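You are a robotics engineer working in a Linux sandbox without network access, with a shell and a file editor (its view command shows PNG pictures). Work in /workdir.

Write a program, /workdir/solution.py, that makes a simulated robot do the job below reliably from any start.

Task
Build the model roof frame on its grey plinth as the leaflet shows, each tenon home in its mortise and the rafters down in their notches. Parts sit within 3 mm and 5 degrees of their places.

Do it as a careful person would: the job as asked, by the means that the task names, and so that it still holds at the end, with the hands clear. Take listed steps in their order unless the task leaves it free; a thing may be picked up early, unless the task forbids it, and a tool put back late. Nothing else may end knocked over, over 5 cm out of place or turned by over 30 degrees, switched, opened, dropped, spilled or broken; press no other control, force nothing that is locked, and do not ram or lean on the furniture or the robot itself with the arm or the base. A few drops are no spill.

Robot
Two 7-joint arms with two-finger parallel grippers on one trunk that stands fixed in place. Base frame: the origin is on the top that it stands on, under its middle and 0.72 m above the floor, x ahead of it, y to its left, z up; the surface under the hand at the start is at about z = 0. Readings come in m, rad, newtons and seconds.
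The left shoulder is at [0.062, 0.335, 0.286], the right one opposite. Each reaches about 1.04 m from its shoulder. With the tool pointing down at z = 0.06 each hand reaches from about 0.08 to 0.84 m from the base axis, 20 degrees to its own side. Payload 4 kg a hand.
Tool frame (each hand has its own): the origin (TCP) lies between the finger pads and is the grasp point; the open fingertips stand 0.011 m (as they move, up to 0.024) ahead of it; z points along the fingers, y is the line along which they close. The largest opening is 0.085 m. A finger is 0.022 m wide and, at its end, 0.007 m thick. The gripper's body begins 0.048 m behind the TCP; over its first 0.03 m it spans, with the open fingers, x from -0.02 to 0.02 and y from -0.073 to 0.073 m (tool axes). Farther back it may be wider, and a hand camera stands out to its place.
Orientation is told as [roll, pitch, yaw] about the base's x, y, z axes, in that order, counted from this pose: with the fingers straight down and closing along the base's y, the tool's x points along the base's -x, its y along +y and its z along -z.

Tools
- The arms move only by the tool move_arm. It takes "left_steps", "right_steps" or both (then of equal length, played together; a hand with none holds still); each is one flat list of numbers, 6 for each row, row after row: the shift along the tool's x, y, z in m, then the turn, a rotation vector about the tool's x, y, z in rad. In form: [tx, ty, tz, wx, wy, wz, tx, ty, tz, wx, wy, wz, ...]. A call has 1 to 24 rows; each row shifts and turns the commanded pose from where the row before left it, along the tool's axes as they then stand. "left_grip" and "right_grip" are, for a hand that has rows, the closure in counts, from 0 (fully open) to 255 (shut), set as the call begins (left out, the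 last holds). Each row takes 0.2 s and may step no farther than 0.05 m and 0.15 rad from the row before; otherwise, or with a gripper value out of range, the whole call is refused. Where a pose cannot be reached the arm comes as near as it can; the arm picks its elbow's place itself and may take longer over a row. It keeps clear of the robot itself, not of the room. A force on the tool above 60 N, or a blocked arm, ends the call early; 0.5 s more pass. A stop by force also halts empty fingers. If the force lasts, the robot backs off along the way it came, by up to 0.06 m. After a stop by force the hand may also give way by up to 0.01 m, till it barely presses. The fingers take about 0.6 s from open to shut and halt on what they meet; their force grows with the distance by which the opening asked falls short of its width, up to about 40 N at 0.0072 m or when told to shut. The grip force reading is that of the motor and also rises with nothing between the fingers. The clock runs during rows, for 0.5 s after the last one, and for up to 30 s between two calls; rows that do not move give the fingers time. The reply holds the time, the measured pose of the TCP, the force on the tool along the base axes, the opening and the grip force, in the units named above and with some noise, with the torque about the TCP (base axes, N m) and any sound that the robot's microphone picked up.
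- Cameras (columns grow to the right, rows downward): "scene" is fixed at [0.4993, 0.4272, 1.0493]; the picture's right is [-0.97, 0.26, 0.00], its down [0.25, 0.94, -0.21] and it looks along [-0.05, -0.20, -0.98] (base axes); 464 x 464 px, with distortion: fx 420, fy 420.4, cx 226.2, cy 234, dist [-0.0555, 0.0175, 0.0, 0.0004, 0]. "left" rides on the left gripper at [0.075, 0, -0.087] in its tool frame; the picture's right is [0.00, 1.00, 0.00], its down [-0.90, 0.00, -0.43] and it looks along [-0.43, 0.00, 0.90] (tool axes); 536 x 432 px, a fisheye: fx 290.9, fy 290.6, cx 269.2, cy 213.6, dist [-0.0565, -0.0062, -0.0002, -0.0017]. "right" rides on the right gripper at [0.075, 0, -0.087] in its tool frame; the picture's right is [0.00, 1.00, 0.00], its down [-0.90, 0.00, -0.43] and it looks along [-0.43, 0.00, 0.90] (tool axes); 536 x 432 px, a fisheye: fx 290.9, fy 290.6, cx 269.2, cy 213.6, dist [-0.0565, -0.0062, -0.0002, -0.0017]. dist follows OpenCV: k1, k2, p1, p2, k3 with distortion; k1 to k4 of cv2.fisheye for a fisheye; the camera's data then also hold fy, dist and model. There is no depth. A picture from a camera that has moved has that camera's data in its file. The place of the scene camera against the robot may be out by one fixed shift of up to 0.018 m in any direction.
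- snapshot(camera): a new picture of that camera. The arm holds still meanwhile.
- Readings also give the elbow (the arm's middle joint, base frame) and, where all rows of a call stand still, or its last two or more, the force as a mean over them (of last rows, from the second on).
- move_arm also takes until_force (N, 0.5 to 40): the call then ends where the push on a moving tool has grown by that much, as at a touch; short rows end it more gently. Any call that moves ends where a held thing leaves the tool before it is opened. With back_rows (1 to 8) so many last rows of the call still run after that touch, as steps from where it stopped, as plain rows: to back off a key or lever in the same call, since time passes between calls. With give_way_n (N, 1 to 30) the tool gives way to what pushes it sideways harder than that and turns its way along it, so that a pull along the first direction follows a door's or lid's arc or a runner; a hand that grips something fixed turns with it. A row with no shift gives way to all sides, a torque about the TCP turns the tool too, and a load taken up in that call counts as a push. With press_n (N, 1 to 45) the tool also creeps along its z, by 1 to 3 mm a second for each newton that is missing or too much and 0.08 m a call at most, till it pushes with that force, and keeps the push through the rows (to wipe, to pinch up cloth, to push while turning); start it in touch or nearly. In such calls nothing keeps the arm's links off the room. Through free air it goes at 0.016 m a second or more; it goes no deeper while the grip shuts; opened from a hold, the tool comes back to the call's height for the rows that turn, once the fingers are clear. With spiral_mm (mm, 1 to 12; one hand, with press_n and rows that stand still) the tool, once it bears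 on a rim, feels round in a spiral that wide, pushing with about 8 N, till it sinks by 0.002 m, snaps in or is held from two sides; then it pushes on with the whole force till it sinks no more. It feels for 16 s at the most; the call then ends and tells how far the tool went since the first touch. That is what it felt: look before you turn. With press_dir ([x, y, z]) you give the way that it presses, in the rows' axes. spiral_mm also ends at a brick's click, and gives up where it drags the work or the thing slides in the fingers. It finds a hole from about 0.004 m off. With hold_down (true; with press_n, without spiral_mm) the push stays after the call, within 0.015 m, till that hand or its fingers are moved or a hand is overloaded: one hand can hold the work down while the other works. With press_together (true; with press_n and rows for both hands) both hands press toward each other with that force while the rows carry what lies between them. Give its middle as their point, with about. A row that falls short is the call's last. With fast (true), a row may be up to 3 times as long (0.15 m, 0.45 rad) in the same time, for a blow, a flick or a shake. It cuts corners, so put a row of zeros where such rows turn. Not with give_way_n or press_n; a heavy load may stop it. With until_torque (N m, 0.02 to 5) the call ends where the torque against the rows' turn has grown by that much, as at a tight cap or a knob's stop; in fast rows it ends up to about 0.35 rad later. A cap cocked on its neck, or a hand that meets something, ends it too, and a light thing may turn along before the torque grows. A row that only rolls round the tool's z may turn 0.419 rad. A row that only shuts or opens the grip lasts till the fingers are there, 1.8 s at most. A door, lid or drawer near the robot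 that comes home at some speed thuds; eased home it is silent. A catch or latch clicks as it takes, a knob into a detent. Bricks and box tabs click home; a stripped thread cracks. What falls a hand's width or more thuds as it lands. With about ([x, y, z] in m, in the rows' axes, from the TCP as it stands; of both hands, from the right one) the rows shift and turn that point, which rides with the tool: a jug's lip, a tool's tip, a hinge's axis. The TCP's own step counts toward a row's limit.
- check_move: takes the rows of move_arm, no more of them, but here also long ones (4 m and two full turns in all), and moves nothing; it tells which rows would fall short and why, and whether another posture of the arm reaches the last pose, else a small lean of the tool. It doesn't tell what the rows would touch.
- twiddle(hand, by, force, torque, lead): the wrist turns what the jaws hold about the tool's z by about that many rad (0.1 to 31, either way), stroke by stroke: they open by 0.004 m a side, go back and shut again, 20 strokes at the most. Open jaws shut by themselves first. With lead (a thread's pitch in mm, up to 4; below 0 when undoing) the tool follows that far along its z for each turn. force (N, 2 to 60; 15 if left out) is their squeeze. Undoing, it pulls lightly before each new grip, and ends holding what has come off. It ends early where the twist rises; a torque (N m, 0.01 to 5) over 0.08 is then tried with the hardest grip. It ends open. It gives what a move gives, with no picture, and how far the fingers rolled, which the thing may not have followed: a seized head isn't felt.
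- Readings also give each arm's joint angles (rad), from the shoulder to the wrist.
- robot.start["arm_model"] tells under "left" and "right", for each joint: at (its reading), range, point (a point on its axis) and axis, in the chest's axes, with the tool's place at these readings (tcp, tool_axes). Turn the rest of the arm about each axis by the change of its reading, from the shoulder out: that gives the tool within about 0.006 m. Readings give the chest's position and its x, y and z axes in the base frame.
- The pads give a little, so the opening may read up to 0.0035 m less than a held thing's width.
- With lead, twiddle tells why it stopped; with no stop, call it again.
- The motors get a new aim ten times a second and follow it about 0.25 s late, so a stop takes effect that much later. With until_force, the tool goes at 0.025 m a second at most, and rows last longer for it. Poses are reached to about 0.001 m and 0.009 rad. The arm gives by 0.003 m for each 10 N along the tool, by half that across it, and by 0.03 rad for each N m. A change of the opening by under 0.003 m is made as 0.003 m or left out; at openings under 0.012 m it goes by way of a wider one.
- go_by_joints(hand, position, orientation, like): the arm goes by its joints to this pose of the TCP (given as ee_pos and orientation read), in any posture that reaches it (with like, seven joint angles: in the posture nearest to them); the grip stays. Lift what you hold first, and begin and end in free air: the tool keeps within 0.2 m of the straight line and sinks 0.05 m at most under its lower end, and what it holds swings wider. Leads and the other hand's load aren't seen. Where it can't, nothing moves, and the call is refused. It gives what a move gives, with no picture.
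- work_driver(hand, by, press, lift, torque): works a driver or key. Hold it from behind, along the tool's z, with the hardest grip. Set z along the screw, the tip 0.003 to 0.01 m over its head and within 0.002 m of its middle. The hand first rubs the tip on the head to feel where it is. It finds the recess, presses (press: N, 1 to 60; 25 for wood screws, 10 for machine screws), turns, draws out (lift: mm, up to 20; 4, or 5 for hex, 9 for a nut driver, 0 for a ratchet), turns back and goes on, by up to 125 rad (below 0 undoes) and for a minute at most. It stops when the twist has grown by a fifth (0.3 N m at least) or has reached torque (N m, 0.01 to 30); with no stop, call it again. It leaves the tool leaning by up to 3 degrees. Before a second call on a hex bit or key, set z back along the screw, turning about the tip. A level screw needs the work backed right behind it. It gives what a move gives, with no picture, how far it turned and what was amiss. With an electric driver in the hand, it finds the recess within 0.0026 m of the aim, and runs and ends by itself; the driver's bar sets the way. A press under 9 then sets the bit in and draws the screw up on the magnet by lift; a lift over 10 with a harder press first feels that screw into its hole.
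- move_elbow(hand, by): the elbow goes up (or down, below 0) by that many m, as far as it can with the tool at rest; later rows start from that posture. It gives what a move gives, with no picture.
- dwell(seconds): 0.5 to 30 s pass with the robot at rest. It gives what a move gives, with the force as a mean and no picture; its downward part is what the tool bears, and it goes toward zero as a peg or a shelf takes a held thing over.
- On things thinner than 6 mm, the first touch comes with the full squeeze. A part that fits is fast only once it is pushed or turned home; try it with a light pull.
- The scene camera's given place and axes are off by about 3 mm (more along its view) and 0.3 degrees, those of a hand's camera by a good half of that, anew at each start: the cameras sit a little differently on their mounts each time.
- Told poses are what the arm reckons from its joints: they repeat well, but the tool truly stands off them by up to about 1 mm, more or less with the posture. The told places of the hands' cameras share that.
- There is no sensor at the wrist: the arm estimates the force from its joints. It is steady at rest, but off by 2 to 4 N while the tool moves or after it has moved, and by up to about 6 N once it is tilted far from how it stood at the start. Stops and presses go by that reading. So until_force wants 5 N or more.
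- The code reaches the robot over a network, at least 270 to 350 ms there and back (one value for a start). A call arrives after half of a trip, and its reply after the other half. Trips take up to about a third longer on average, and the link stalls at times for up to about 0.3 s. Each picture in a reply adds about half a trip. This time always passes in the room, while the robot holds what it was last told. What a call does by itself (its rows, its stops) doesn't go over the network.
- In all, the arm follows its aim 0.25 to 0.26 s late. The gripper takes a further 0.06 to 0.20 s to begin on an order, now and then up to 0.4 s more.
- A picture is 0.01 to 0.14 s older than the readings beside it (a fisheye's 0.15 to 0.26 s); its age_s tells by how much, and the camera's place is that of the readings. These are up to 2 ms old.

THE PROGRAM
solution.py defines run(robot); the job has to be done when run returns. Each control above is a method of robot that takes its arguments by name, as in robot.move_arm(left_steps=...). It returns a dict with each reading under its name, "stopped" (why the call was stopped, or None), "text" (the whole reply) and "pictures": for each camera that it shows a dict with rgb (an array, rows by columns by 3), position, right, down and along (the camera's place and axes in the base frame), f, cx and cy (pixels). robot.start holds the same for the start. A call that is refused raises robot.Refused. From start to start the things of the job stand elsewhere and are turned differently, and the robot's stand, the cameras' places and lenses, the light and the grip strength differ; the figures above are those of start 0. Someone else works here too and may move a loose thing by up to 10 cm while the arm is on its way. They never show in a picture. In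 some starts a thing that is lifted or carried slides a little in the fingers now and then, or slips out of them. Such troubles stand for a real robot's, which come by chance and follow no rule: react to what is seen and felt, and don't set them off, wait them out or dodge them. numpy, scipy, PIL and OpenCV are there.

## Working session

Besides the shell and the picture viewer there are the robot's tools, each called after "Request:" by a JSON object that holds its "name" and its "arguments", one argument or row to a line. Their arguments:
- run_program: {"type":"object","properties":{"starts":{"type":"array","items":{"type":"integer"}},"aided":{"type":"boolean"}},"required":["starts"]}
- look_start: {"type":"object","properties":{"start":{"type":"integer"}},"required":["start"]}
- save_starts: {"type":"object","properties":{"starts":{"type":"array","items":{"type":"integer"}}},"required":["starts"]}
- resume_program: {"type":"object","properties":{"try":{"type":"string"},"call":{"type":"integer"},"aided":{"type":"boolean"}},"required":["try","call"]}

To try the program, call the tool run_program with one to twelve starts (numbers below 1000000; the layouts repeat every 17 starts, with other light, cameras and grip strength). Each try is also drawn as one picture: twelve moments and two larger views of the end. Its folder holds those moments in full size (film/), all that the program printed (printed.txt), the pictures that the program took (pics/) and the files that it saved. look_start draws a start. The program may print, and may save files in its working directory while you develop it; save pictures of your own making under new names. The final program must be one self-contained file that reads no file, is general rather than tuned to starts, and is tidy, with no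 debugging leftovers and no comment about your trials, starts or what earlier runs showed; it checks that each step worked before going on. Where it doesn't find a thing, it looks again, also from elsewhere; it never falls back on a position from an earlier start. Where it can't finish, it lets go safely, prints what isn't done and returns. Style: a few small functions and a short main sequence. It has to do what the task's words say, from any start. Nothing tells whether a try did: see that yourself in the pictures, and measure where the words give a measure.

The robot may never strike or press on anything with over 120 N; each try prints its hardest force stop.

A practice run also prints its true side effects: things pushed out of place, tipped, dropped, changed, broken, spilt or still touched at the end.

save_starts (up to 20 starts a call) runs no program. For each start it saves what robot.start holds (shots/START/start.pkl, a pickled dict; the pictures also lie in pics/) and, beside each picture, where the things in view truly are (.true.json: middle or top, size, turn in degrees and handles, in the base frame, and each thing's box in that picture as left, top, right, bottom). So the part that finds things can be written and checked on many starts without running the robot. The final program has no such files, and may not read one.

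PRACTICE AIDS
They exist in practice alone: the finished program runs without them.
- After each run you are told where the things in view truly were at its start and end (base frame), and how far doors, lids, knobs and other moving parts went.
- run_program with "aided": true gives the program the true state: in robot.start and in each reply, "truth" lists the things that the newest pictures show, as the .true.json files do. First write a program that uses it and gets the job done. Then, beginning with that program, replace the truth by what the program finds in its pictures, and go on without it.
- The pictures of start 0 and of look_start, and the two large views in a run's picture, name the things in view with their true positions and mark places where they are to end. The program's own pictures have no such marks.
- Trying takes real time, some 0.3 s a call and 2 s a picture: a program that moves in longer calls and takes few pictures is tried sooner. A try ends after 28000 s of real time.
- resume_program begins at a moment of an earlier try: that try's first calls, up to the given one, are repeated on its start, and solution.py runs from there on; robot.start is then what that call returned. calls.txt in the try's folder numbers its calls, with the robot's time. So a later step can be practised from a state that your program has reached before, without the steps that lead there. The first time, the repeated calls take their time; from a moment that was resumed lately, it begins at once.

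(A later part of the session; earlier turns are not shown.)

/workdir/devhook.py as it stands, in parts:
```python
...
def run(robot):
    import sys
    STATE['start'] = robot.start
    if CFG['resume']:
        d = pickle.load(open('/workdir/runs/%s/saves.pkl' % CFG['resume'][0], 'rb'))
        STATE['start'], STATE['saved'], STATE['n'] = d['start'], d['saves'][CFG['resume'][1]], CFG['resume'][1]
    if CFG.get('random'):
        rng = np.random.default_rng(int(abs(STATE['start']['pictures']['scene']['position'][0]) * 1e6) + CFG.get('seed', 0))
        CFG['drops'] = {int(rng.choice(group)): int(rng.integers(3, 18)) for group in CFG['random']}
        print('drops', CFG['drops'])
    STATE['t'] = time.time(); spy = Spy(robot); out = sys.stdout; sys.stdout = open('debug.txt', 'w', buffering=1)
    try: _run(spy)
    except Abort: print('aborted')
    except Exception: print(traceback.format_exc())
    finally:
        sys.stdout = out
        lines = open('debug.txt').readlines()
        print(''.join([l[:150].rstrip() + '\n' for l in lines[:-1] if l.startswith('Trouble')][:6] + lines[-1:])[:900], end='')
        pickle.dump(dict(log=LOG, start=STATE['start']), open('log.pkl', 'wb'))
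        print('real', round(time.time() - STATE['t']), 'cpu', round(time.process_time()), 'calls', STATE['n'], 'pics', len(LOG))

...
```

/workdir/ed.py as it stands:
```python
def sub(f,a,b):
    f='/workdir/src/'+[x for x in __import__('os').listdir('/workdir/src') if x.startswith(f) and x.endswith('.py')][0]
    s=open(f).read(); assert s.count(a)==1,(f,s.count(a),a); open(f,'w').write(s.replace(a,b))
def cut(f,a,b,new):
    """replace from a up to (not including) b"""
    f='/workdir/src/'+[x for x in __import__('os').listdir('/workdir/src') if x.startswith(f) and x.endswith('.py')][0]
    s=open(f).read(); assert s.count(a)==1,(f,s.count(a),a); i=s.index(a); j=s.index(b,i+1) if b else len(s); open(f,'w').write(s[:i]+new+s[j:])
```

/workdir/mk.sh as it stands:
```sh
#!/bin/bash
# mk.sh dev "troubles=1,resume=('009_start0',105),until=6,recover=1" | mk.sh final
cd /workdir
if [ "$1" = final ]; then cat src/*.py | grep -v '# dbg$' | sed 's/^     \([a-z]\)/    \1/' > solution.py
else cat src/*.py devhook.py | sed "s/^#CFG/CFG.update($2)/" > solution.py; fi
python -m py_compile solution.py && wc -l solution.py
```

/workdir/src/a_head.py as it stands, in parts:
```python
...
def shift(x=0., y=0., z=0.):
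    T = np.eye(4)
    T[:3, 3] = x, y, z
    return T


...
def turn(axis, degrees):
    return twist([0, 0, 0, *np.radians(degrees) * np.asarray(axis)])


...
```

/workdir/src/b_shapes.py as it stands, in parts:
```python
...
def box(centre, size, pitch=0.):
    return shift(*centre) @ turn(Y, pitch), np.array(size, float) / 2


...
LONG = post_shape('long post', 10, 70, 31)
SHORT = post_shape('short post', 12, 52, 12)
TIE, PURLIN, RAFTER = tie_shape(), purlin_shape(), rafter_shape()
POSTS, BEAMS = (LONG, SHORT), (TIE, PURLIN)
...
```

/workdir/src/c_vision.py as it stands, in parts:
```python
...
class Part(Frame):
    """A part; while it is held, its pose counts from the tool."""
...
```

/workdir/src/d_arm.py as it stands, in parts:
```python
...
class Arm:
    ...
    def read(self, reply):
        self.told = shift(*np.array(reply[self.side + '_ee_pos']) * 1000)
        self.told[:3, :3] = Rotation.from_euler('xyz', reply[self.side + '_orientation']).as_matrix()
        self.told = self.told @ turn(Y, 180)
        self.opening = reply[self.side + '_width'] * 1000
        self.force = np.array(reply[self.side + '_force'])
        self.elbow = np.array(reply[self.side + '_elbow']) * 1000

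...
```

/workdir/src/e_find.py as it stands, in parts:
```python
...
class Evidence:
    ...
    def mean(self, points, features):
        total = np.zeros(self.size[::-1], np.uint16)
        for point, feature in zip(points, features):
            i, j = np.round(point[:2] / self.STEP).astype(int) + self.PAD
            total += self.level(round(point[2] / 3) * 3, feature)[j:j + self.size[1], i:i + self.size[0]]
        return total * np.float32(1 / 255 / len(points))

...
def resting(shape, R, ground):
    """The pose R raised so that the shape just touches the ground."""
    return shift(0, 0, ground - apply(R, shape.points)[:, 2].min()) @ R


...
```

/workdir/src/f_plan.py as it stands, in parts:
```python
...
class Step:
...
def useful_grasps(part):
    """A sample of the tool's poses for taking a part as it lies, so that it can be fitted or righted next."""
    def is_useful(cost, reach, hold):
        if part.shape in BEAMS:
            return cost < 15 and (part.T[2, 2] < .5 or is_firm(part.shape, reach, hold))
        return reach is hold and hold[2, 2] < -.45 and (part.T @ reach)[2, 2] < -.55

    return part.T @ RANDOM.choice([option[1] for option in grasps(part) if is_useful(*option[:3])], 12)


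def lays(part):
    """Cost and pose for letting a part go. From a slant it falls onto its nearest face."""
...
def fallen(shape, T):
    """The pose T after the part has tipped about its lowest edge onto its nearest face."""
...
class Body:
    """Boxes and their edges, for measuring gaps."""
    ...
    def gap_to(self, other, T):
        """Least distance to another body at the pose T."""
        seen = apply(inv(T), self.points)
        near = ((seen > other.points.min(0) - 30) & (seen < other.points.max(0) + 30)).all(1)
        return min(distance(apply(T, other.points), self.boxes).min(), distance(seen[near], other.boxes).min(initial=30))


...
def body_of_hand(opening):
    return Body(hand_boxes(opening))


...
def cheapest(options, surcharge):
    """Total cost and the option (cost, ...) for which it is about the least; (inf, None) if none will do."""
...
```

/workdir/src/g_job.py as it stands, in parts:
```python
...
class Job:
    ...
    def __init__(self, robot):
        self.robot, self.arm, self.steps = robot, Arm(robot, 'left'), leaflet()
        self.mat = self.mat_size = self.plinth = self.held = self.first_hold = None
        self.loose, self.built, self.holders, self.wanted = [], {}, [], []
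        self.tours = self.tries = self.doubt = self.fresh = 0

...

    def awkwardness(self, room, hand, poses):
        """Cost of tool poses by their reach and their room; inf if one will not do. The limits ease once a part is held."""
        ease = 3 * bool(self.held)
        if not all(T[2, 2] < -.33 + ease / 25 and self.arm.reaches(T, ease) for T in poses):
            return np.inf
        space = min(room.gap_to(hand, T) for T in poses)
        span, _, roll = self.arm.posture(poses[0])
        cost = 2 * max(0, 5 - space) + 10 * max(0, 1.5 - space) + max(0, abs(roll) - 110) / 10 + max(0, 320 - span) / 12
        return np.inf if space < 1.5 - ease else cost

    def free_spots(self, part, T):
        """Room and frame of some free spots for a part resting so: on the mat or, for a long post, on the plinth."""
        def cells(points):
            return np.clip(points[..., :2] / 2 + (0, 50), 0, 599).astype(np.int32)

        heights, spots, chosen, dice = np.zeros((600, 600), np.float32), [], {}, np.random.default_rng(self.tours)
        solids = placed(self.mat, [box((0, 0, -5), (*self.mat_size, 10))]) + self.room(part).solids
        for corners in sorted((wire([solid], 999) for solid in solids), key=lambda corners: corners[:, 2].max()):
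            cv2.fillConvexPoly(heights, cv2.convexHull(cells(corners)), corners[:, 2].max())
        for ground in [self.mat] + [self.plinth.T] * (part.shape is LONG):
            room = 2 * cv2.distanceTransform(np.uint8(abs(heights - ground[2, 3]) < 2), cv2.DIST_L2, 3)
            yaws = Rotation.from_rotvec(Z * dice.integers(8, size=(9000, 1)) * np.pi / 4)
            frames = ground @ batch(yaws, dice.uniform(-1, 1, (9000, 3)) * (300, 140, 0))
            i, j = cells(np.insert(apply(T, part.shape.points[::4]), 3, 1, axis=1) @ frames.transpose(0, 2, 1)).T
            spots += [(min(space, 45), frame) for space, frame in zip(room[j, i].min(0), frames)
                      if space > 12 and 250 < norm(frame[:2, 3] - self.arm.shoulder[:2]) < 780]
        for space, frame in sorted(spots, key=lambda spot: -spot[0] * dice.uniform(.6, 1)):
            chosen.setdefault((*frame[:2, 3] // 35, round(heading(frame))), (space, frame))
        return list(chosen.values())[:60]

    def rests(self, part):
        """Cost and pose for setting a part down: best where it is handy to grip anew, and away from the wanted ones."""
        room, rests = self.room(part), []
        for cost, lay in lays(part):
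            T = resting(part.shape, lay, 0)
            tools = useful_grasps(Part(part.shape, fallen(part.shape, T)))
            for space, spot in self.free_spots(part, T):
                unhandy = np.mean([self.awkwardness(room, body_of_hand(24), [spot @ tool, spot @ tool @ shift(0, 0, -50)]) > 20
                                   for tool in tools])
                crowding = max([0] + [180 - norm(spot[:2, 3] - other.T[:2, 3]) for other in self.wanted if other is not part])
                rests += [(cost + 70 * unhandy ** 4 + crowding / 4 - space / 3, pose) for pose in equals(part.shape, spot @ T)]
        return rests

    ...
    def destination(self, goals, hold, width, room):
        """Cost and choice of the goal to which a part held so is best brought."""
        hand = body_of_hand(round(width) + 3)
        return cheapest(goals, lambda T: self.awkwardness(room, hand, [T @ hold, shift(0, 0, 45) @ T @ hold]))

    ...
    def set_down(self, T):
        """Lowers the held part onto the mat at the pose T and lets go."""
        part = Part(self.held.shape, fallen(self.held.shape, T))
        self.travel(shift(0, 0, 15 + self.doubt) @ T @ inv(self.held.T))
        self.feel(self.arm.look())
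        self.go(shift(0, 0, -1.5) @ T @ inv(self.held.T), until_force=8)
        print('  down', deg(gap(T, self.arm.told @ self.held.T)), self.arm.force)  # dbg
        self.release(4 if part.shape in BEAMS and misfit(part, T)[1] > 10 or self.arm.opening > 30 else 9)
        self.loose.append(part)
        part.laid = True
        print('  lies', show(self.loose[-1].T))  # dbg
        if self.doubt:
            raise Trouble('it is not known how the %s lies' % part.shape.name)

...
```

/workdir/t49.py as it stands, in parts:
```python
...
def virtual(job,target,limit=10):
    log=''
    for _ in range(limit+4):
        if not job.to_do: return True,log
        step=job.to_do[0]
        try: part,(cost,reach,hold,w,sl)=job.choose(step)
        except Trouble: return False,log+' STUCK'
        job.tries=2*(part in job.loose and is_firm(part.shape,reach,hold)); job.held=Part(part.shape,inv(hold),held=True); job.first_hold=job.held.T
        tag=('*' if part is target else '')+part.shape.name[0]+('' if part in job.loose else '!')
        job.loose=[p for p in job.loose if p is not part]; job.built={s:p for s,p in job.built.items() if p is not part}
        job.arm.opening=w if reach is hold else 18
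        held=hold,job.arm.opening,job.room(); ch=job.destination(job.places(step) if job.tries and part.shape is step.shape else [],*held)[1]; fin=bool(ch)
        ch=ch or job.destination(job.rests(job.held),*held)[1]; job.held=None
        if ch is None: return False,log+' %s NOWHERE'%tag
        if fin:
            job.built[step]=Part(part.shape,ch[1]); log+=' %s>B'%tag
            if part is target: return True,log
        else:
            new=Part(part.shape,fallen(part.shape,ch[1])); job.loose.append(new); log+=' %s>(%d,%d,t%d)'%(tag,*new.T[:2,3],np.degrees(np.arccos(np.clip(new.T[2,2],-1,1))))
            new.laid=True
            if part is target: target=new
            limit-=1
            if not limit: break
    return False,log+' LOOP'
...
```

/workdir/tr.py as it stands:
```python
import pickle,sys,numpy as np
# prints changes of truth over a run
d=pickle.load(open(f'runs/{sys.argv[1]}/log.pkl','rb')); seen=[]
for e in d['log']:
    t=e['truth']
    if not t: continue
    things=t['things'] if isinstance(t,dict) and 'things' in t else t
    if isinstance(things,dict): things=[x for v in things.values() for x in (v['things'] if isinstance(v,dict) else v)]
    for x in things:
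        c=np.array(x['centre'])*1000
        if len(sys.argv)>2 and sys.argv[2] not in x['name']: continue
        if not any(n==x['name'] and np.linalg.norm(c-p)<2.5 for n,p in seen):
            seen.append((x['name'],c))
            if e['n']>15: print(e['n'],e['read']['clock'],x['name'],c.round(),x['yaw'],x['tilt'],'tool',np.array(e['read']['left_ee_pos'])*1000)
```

```bash
cd /workdir; python - <<'E'
from ed import *
sub('g','''    def awkwardness(self, room, hand, poses):
        """Cost of tool poses by their reach and their room; inf if one will not do. The limits ease once a part is held."""
        ease = 3 * bool(self.held)
''','''    def awkwardness(self, room, hand, poses, ease=0):
        """Cost of tool poses by their reach and their room; inf if one is past the limits, eased so much."""
''')
sub('g','''                unhandy = np.mean([self.awkwardness(room, body_of_hand(24), [spot @ tool, spot @ tool @ shift(0, 0, -50)]) > 20
                                   for tool in tools])''','''                unhandy = np.mean([self.awkwardness(room, body_of_hand(24), [tool, tool @ shift(0, 0, -50)], -1) > 20
                                   for tool in spot @ tools])''')
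sub('g','''        hand = body_of_hand(round(width) + 3)
        return cheapest(goals, lambda T: self.awkwardness(room, hand, [T @ hold, shift(0, 0, 45) @ T @ hold]))''','''        hand, ease = body_of_hand(round(width) + 3), 3 * bool(self.held)
        return cheapest(goals, lambda T: self.awkwardness(room, hand, [T @ hold, shift(0, 0, 45) @ T @ hold], ease))''')
sub('g',"np.random.default_rng(self.tours)","np.random.default_rng(self.tours + self.set_downs)")
sub('g',"self.tours = self.tries = self.doubt = self.fresh = 0","self.tours = self.set_downs = self.tries = self.doubt = self.fresh = 0")
sub('g',"        part.laid = True\n","        part.laid, self.set_downs = True, self.set_downs + 1\n")
s=open('t49.py').read().replace("new.laid=True","new.laid=True; job.set_downs+=1"); open('t49.py','w').write(s)
E
cat > t55.py <<'E'
from t49 import *
ground=Body([box((900,0,0),(1,1,1))],[box((0,0,-53),(2000,2000,100))])
for sh in (LONG,SHORT,RAFTER,TIE,PURLIN):
  for T0 in ([np.eye(4)] if sh not in BEAMS else [np.eye(4),turn(X,90),turn(X,180)]):
    for c,lay in lays(Part(sh,T0)):
        p=Part(sh,fallen(sh,resting(sh,lay,0))); print(sh.name,c,'%.0f'%np.degrees(np.arccos(p.T[2,2].clip(-1,1))),np.sort([round(ground.gap_to(body_of_hand(24),t),1) for t in useful_grasps(p)]))
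E
python t55.py
```

```text
long post 50 90 [-3.9 -3.9 -3.9  1.2  3.5  4.8  4.8  6.4  6.4  7.1  9.   9. ]
long post 90 90 [-3.9  0.2  0.2  1.2  1.2  1.9  5.4  6.4  6.4  7.1  7.1  7.1]
long post 110 90 [-3.9 -3.9 -0.1 -0.1  0.2  0.2  1.9  1.9  4.8  6.4  6.4  7.1]
long post 150 0 [12.9 30.  30.  30.  30.  30.  30.  30.  30.  30.  30.  30. ]
short post 50 90 [-0.4  1.2  1.2  3.5  4.8  6.4  6.4  7.1  9.   9.   9.   9. ]
short post 90 90 [-3.9 -3.9 -0.1  0.2  1.9  3.5  4.8  6.4  6.4  9.   9.   9. ]
short post 110 90 [-0.1  0.2  0.2  0.2  1.2  4.8  4.8  5.4  6.4  7.1  9.   9. ]
short post 150 0 [19.1 19.8 23.1 27.9 28.9 28.9 30.  30.  30.  30.  30.  30. ]
rafter pair 50 0 [15.3 26.6 26.6 30.  30.  30.  30.  30.  30.  30.  30.  30. ]
rafter pair 100 90 [1.2 1.2 1.2 4.7 4.7 4.7 4.7 4.7 4.7 4.7 4.8 4.8]
rafter pair 140 90 [1.2 1.2 4.7 4.7 4.7 4.7 4.8 4.8 4.8 4.8 4.8 4.8]
rafter pair 140 90 [1.2 1.2 1.2 1.2 1.2 4.7 4.7 4.7 4.7 4.8 4.8 4.8]
tie beam 50 0 [ 4.4  5.9  5.9  5.9  5.9  5.9  7.4  7.4  8.9  9.9  9.9 11.4]
tie beam 12 0 [4.4 4.4 4.4 5.9 5.9 5.9 7.4 7.4 7.4 8.9 8.9 8.9]
tie beam 100 90 [ 9.4  9.4 10.4 10.9 11.9 11.9 11.9 12.4 12.4 12.4 12.4 13.9]
tie beam 12 90 [ 6.5  7.9  8.9 10.4 10.4 10.9 10.9 10.9 12.4 12.4 13.9 15.4]
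tie beam 100 180 [ 4.4  5.9  5.9  8.4  8.8  8.9  9.9  9.9 11.4 11.4 11.9 11.9]
notched beam 50 0 [ 4.4  4.4  5.9  5.9  7.4  7.4  7.4  7.4  7.4  8.9  9.9 11.4]
notched beam 12 0 [4.4 4.4 4.4 4.4 4.4 4.4 7.4 7.4 7.4 8.9 8.9 9.9]
notched beam 100 90 [ 6.4  7.9  7.9 10.4 11.9 11.9 12.4 12.4 13.4 13.4 13.9 15.4]
notched beam 12 90 [ 7.9 10.4 10.9 10.9 11.9 11.9 11.9 11.9 12.4 13.4 13.9 15.4]
notched beam 100 180 [ 5.9  8.3  9.9  9.9  9.9  9.9 10.3 10.3 11.4 11.9 11.9 13.4]
```

```bash
cd /workdir; python - <<'E'
from ed import *
sub('f',"if is_useful(*option[:3])], 12)","if is_useful(*option[:3])], 16)")
E
sed -i 's/int(rng.integers(3, 18))/int(rng.integers(3, CFG.get("most", 18)))/' devhook.py
export OMP_NUM_THREADS=1 OPENBLAS_NUM_THREADS=1; timeout 400 python t49.py x 0 1 69 | cut -c1-250; ./mk.sh dev "troubles=14,random=[(0,1,2,3),(8,9),(11,12,13,14)],seed=1,most=14"
```

```text
FAIL s 69 step 9 at [479 213  40] rel [-84   9] t89  r>(615,318,t0) r>(738,248,t0) s!>(753,119,t90) STUCK 320s
1614 solution.py
```

Request:
{"name": "run_program", "arguments": {
  "starts": [100,101,102,103],
  "aided": true
}}

```text
start 100: the program ran to its end; ended at 1729 s after 717 calls; force stops 0; side effects: none; picture: runs/025_start100/film.png
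truly, at the start (base frame, m): model plinth middle [0.505, 0.174, 0.02], turned 179.0 degrees; long model post middle [0.301, 0.278, 0.067], turned 179.0 degrees; long model post middle [0.253, 0.279, 0.067], turned 179.0 degrees; long model post middle [0.205, 0.279, 0.067], turned 179.0 degrees; long model post middle [0.302, 0.326, 0.067], turned 179.0 degrees; model tie beam middle [0.586, 0.298, 0.017], turned 76.0 degrees; short model post middle [0.254, 0.327, 0.048], turned 179.0 degrees; model tie beam middle [0.415, 0.312, 0.017], turned -91.0 degrees; short model post middle [0.206, 0.327, 0.048], turned 179.0 degrees; notched model beam middle [0.71, 0.196, 0.017], turned -91.0 degrees; notched model beam middle [0.758, 0.196, 0.017], turned -91.0 degrees; notched model beam middle [0.83, 0.153, 0.017], turned 78.0 degrees; model rafter pair middle [0.323, 0.149, 0.067], turned 179.0 degrees; model rafter pair middle [0.277, 0.149, 0.067], turned 179.0 degrees; model rafter pair middle [0.231, 0.15, 0.067], turned 179.0 degrees; model rafter pair middle [0.185, 0.151, 0.067], turned 179.0 degrees
truly, at the end (base frame, m): model plinth middle [0.505, 0.174, 0.02], turned 179.0 degrees; long model post middle [0.591, 0.228, 0.076], turned 179.0 degrees; long model post middle [0.421, 0.23, 0.076], turned 89.0 degrees; long model post middle [0.42, 0.12, 0.076], turned 179.0 degrees; long model post middle [0.59, 0.118, 0.076], turned 179.0 degrees; model tie beam middle [0.421, 0.175, 0.109], turned -1.0 degrees; short model post middle [0.591, 0.173, 0.143], turned 179.0 degrees; model tie beam middle [0.591, 0.173, 0.109], turned 179.0 degrees; short model post middle [0.421, 0.175, 0.143], turned -91.0 degrees; notched model beam middle [0.505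, 0.119, 0.125], turned 179.0 degrees; notched model beam middle [0.506, 0.229, 0.125], turned -1.0 degrees; notched model beam middle [0.506, 0.174, 0.177], turned 179.0 degrees; model rafter pair middle [0.394, 0.176, 0.151], turned 179.0 degrees; model rafter pair middle [0.618, 0.172, 0.151], turned 179.0 degrees; model rafter pair middle [0.546, 0.173, 0.151], turned -1.0 degrees; model rafter pair middle [0.466, 0.174, 0.151], turned -1.0 degrees
drops {1: 6, 9: 4, 11: 13}
Trouble: emulated slip at [0.3053, 0.3256, 0.1524]
Trouble: emulated slip at [0.2151, 0.327, 0.1026]
Trouble: it is not known how the short post lies
Trouble: emulated slip at [0.4881, 0.1767, 0.3054]
Trouble: the rafter pair is not where it was seen
Trouble: no rafter pair that can be taken
The frame is built.
real 3112 cpu 880 calls 717 pics 283

start 101: the program ran to its end; ended at 1465 s after 680 calls; force stops 0; side effects: none; picture: runs/025_start101/film.png
truly, at the start (base frame, m): model plinth middle [0.569, 0.165, 0.02], turned 177.0 degrees; long model post middle [0.37, 0.278, 0.067], turned 177.0 degrees; long model post middle [0.322, 0.28, 0.067], turned 177.0 degrees; long model post middle [0.274, 0.283, 0.067], turned 177.0 degrees; long model post middle [0.373, 0.326, 0.067], turned 177.0 degrees; model tie beam middle [0.667, 0.296, 0.017], turned -93.0 degrees; short model post middle [0.325, 0.328, 0.048], turned 177.0 degrees; model tie beam middle [0.506, 0.327, 0.017], turned -61.0 degrees; short model post middle [0.277, 0.331, 0.048], turned 177.0 degrees; notched model beam middle [0.775, 0.178, 0.017], turned -93.0 degrees; notched model beam middle [0.823, 0.175, 0.017], turned -93.0 degrees; notched model beam middle [0.921, 0.14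, 0.015], turned 74.0 degrees; model rafter pair middle [0.386, 0.148, 0.067], turned 177.0 degrees; model rafter pair middle [0.34, 0.15, 0.067], turned 177.0 degrees; model rafter pair middle [0.294, 0.153, 0.067], turned 177.0 degrees; model rafter pair middle [0.248, 0.156, 0.067], turned 177.0 degrees
truly, at the end (base frame, m): model plinth middle [0.569, 0.164, 0.02], turned 177.0 degrees; long model post middle [0.657, 0.215, 0.076], turned 177.0 degrees; long model post middle [0.488, 0.224, 0.076], turned -93.0 degrees; long model post middle [0.481, 0.114, 0.076], turned 177.0 degrees; long model post middle [0.651, 0.105, 0.076], turned 87.0 degrees; model tie beam middle [0.485, 0.169, 0.109], turned 177.0 degrees; short model post middle [0.655, 0.16, 0.143], turned -3.0 degrees; model tie beam middle [0.654, 0.16, 0.109], turned -3.0 degrees; short model post middle [0.485, 0.169, 0.143], turned 177.0 degrees; notched model beam middle [0.567, 0.11, 0.125], turned -3.0 degrees; notched model beam middle [0.573, 0.219, 0.125], turned -3.0 degrees; notched model beam middle [0.57, 0.164, 0.177], turned 177.0 degrees; model rafter pair middle [0.682, 0.159, 0.151], turned 177.0 degrees; model rafter pair middle [0.61, 0.162, 0.151], turned -3.0 degrees; model rafter pair middle [0.53, 0.167, 0.151], turned -3.0 degrees; model rafter pair middle [0.458, 0.17, 0.151], turned 177.0 degrees
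drops {2: 12, 8: 3, 11: 3}
Trouble: stopped in row 7 (left hand): the held thing left the tool; the commanded pose is now the measured one
Trouble: stopped in row 3 (left hand): the held thing left the tool; the commanded pose is now the measured one
Trouble: the long post is not seated
Trouble: emulated slip at [0.49, 0.2248, 0.1323]
Trouble: stopped in row 5 (left hand): the held thing left the tool; the commanded pose is now the measured one
Trouble: stopped in row 3 (left hand): the held thing left the tool; the commanded pose is now the measured one
The frame is built.
real 2572 cpu 584 calls 680 pics 241

start 102: the program ran to its end; ended at 2332 s after 865 calls; force stops 0; side effects: roof rafters1 on the floor; picture: runs/025_start102/film.png
truly, at the start (base frame, m): model plinth middle [0.496, 0.188, 0.02], turned 180.0 degrees; long model post middle [0.292, 0.29, 0.067], turned 180.0 degrees; long model post middle [0.244, 0.29, 0.067], turned 180.0 degrees; long model post middle [0.196, 0.291, 0.067], turned 180.0 degrees; long model post middle [0.292, 0.338, 0.067], turned 180.0 degrees; model tie beam middle [0.587, 0.324, 0.017], turned -90.0 degrees; short model post middle [0.244, 0.338, 0.048], turned 180.0 degrees; model tie beam middle [0.405, 0.325, 0.017], turned -90.0 degrees; short model post middle [0.196, 0.339, 0.048], turned 180.0 degrees; notched model beam middle [0.701, 0.211, 0.017], turned -90.0 degrees; notched model beam middle [0.749, 0.211, 0.017], turned -90.0 degrees; notched model beam middle [0.859, 0.213, 0.008], turned 91.0 degrees; model rafter pair middle [0.314, 0.161, 0.067], turned 180.0 degrees; model rafter pair middle [0.268, 0.161, 0.067], turned 180.0 degrees; model rafter pair middle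 [0.222, 0.162, 0.067], turned 180.0 degrees; model rafter pair middle [0.176, 0.162, 0.067], turned 180.0 degrees
truly, at the end (base frame, m): model plinth middle [0.496, 0.188, 0.02], turned 180.0 degrees; long model post middle [0.582, 0.242, 0.076], turned 0.0 degrees; long model post middle [0.412, 0.244, 0.076], turned 179.0 degrees; long model post middle [0.411, 0.133, 0.076], turned 90.0 degrees; long model post middle [0.581, 0.132, 0.076], turned 180.0 degrees; model tie beam middle [0.582, 0.187, 0.109], turned 180.0 degrees; short model post middle [0.582, 0.187, 0.143], turned 0.0 degrees; model tie beam middle [0.412, 0.188, 0.109], turned 180.0 degrees; short model post middle [0.412, 0.188, 0.143], turned 180.0 degrees; notched model beam middle [0.496, 0.132, 0.125], turned 180.0 degrees; notched model beam middle [0.497, 0.243, 0.125], turned -1.0 degrees; notched model beam middle [0.497, 0.188, 0.177], turned 0.0 degrees; model rafter pair middle [0.661, 0.207, 0.065], turned 180.0 degrees; model rafter pair middle [0.42, 0.535, -0.714], turned -34.0 degrees; model rafter pair middle [0.609, 0.187, 0.151], turned 180.0 degrees; model rafter pair middle [0.537, 0.188, 0.151], turned 179.0 degrees
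drops {3: 11, 8: 10, 12: 12}
Trouble: emulated slip at [0.3127, 0.2126, 0.2259]
Trouble: emulated slip at [0.3247, 0.3057, 0.2389]
Trouble: it is not known how the short post lies
Trouble: emulated slip at [0.2164, 0.1573, 0.3188]
Trouble: no rafter pair that can be taken
Trouble: no rafter pair that can be taken
aborted
real 3998 cpu 1351 calls 865 pics 331

start 103: the program ran to its end; ended at 1860 s after 585 calls; force stops 0; side effects: roof post1 on the floor; picture: runs/025_start103/film.png
truly, at the start (base frame, m): model plinth middle [0.562, 0.203, 0.02], turned 179.0 degrees; long model post middle [0.359, 0.307, 0.067], turned 179.0 degrees; long model post middle [0.311, 0.308, 0.067], turned 179.0 degrees; long model post middle [0.263, 0.309, 0.067], turned 179.0 degrees; long model post middle [0.359, 0.355, 0.067], turned 179.0 degrees; model tie beam middle [0.931, 0.204, 0.009], turned -27.0 degrees; short model post middle [0.311, 0.356, 0.048], turned 179.0 degrees; model tie beam middle [0.472, 0.342, 0.017], turned -91.0 degrees; short model post middle [0.263, 0.357, 0.048], turned 179.0 degrees; notched model beam middle [0.768, 0.225, 0.017], turned -91.0 degrees; notched model beam middle [0.816, 0.225, 0.017], turned -91.0 degrees; notched model beam middle [0.864, 0.224, 0.017], turned -91.0 degrees; model rafter pair middle [0.38, 0.178, 0.067], turned 179.0 degrees; model rafter pair middle [0.334, 0.179, 0.067], turned 179.0 degrees; model rafter pair middle [0.288, 0.179, 0.067], turned 179.0 degrees; model rafter pair middle [0.242, 0.18, 0.067], turned 179.0 degrees
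truly, at the end (base frame, m): model plinth middle [0.562, 0.203, 0.02], turned 179.0 degrees; long model post middle [0.648, 0.257, 0.076], turned 179.0 degrees; long model post middle [0.32, 0.605, -0.711], turned 14.0 degrees; long model post middle [0.479, 0.26, 0.076], turned 179.0 degrees; long model post middle [0.647, 0.148, 0.076], turned 179.0 degrees; model tie beam middle [0.931, 0.204, 0.009], turned -27.0 degrees; short model post middle [0.312, 0.356, 0.048], turned 179.0 degrees; model tie beam middle [0.472, 0.342, 0.017], turned -91.0 degrees; short model post middle [0.264, 0.357, 0.048], turned 179.0 degrees; notched model beam middle [0.768, 0.225, 0.017], turned -91.0 degrees; notched model beam middle [0.816, 0.225, 0.017], turned -91.0 degrees; notched model beam middle [0.864, 0.224, 0.017], turned -91.0 degrees; model rafter pair middle [0.583, 0.097, 0.065], turned -91.0 degrees; model rafter pair middle [0.732, 0.253, 0.065], turned 179.0 degrees; model rafter pair middle [0.577, 0.311, 0.065], turned -91.0 degrees; model rafter pair middle [0.242, 0.18, 0.067], turned 179.0 degrees
drops {2: 7, 8: 4, 14: 3}
Trouble: emulated slip at [0.3556, 0.2966, 0.1518]
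Trouble: stopped in row 12 (left hand): the held thing left the tool; the commanded pose is now the measured one
Trouble: no long post that can be taken
Trouble: the long post is not where it was seen
Trouble: no long post that can be taken
Trouble: stopped in row 3 (left hand): the held thing left the tool; the commanded pose is now the measured one
aborted
real 3436 cpu 1613 calls 585 pics 235
```

```bash
cd /workdir; python tr.py 025_start102 rafter | tail -40; grep -v '^    ' runs/025_start102/debug.txt | tail -60
```

```text
111 240.7 model rafter pair [267. 161.  92.] 180.0 0 tool [267.5 160.9 155.3]
113 247.6 model rafter pair [444. 356.  79.] -90.0 0 tool [444.2 356.2 142. ]
119 289.7 model rafter pair [444. 355.  65.] -90.0 0 tool [314.2 160.5 179.8]
124 296.6 model rafter pair [313. 161.  93.] 180.0 1 tool [312.8 160.  156.3]
126 302.8 model rafter pair [661. 206.  79.] 180.0 0 tool [660.9 206.1 141.7]
133 323.4 model rafter pair [661. 207.  65.] 180.0 0 tool [287.8 201.4 100.2]
199 491.9 model rafter pair [ 421.  535. -711.] 135.0 93 tool [367.4 326.8  61.5]
202 501.1 model rafter pair [ 420.  535. -714.] -34.0 90 tool [638.1 321.1  51.7]
467 1096.6 model rafter pair [222. 161.  92.] 180.0 0 tool [221.9 160.7 156.1]
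469 1102.6 model rafter pair [643. 232. 180.] 180.0 0 tool [643.3 232.2 243.3]
471 1106.2 model rafter pair [573. 233. 225.] 180.0 0 tool [573.6 233.4 288.8]
473 1110.2 model rafter pair [609. 187. 169.] 180.0 0 tool [609.  186.7 232.8]
475 1113.3 model rafter pair [609. 188. 152.] 179.0 1 tool [609.7 187.2 215.3]
488 1132.5 model rafter pair [176. 162.  92.] -180.0 1 tool [175.7 158.2 154.3]
496 1148.4 model rafter pair [219. 159.  87.] -158.0 0 tool [379.  386.1 270.4]
535 1272.1 model rafter pair [218. 158. 112.] -157.0 0 tool [218.6 158.5 175.5]
539 1281.0 model rafter pair [502. 234. 225.] 180.0 0 tool [502.2 234.  288.1]
541 1285.1 model rafter pair [536. 187. 170.] 179.0 0 tool [535.5 187.5 233.5]
543 1288.3 model rafter pair [536. 187. 152.] 179.0 0 tool [536.8 187.6 215. ]
  seated rafter pair 0.34 [ 0.14 -0.2   0.2  -0.38  0.56 -0.05]
  seated rafter pair 0.25 [-0.2   0.27 -0.42  0.22  0.02 -0.08]
  seated rafter pair 0.82 [ 0.29  0.66  0.39 -0.23  0.17 -0.55]
  seated rafter pair 0.89 [-0.52 -0.61  0.29  0.15 -0.23 -0.34]
survey 747 13 r0.91(661,207,64,t0)
  elbow 24.19887614421782 [ -6.  54. -44.  41.  34.  94.  59.]
  elbow 16.398876144217866 [ -3.  52. -35.  41.  27.  93.  62.] [ 0.23  0.21 -0.25  0.07 -0.11  0.04]
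  seated rafter pair 0.35 [ 0.35 -0.61  0.46  0.    0.08  0.14]
  seated rafter pair 0.19 [-0.72  0.17 -0.88 -0.27 -0.55  0.33]
  seated rafter pair 0.92 [-0.42  0.89  0.18 -0.06 -0.19 -0.54]
  seated rafter pair 0.93 [ 0.73 -0.84  0.53 -0.08  0.29 -0.31]
survey 765 13 r0.91(661,207,64,t0) r0.64(481,357,47,t135)
STEP 13 rafter pair call 765 clock 1980.4 real 3500
  pick [481.6 357.2  47.8] [-178.8  -44.7   -1.4] cost 39.0 [ 41.1 -22.3   3.3] [108.9  41.6  27.2] 16 12
  hover 0.42 [-0.71  1.03  0.52 -0.75 -0.03 -1.01]
Trouble: the rafter pair is not where it was seen
STEP 13 rafter pair call 768 clock 2017.2 real 3526
  elbow 30.382370894351425 [ -2.  53. -50.  41.  38.  96.  52.]
  elbow 10.282370894351402 [  3.  49. -30.  41.  22.  93.  58.] [ 0.41  0.03 -0.32  0.07 -0.04 -0.04]
  seated rafter pair 0.36 [ 0.06 -0.08 -0.37  0.73 -0.09 -0.03]
  seated rafter pair 0.23 [ 0.33 -0.04 -0.82  0.74  0.38  0.05]
  seated rafter pair 0.90 [ 0.07  0.85  0.6  -0.21  0.   -0.53]
  seated rafter pair 0.93 [-0.11 -0.74  0.6   0.14 -0.11 -0.3 ]
survey 787 13 r0.89(660,207,64,t0)
  seated rafter pair 0.32 [ 0.04  0.24 -0.13 -0.68  0.34 -0.04]
  seated rafter pair 0.29 [-0.31  0.01  0.06 -0.58  0.07 -0.05]
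  seated rafter pair 0.82 [ 0.7   0.88  1.3   0.24  0.24 -0.49]
  seated rafter pair 0.80 [-0.51 -0.76  0.85  0.25 -0.31 -0.4 ]
survey 804 13 r0.89(660,207,64,t0) r0.52(668,184,67,t1)
STEP 13 rafter pair call 804 clock 2104.3 real 3674
Trouble: no rafter pair that can be taken
STEP 13 rafter pair call 804 clock 2104.3 real 3681
  elbow 33.55692573926467 [ -8.  52. -49.  48.  36.  92.  54.]
  elbow 6.556925739264784 [ -0.  46. -24.  49.  17.  87.  63.] [-0.12 -0.12 -0.03  0.    0.19 -0.04]
  seated rafter pair 0.41 [-0.41  0.55 -1.21 -0.21 -0.93 -0.22]
  seated rafter pair 0.31 [ 0.65 -0.71  0.22  0.13  0.42  0.15]
  seated rafter pair 0.95 [ 0.58  0.73  0.35 -0.27  0.11 -0.43]
  seated rafter pair 0.92 [-0.49 -0.54  0.41 -0.09 -0.09 -0.17]
survey 823 13 r0.91(661,206,64,t0) r0.63(661,98,66,t1)
STEP 13 rafter pair call 823 clock 2163.6 real 3760
  pick [661.7  98.3  66.4] [ 1.   0.  90.5] cost 0.0 [-0.  0. 63.] [ 0. -0.  0.] 12 12
  hover 0.35 [-0.25  0.47  0.03 -0.07  0.02  0.3 ]
Trouble: the rafter pair is not where it was seen
STEP 13 rafter pair call 827 clock 2202.7 real 3795
  seated rafter pair 0.32 [ 0.19 -0.03  0.31  0.06  0.25  0.26]
  seated rafter pair 0.25 [ 0.02 -0.15  0.26 -0.39  0.37  0.07]
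  seated rafter pair 0.86 [ 0.76  1.04 -0.09  0.   -0.   -0.46]
  seated rafter pair 0.85 [-0.79 -1.12 -0.16  0.3  -0.34 -0.37]
survey 845 13 r0.89(661,207,64,t0)
  seated rafter pair 0.32 [-0.46  0.14 -0.07  0.14 -0.26 -0.1 ]
  seated rafter pair 0.25 [-0.66 -0.04 -1.63  0.06 -0.38  0.14]
  seated rafter pair 0.91 [ 0.74  0.88  0.66  0.26  0.14 -0.22]
  seated rafter pair 0.88 [-0.74 -0.74  0.68 -0.28 -0.09 -0.09]
survey 862 13 r0.89(661,207,64,t0) r0.51(442,364,46,t130)
STEP 13 rafter pair call 862 clock 2295.2 real 3966
  pick [442.5 364.5  46.8] [-178.5  -50.    -1.4] cost 39.0 [ 41.1 -22.3   3.3] [108.9  41.6  27.2] 16 12
  hover 0.45 [ 0.25 -0.43  0.05 -0.02  0.05 -0.89]
Trouble: the rafter pair is not where it was seen
STEP 13 rafter pair call 865 clock 2331.9 real 3998
aborted
```

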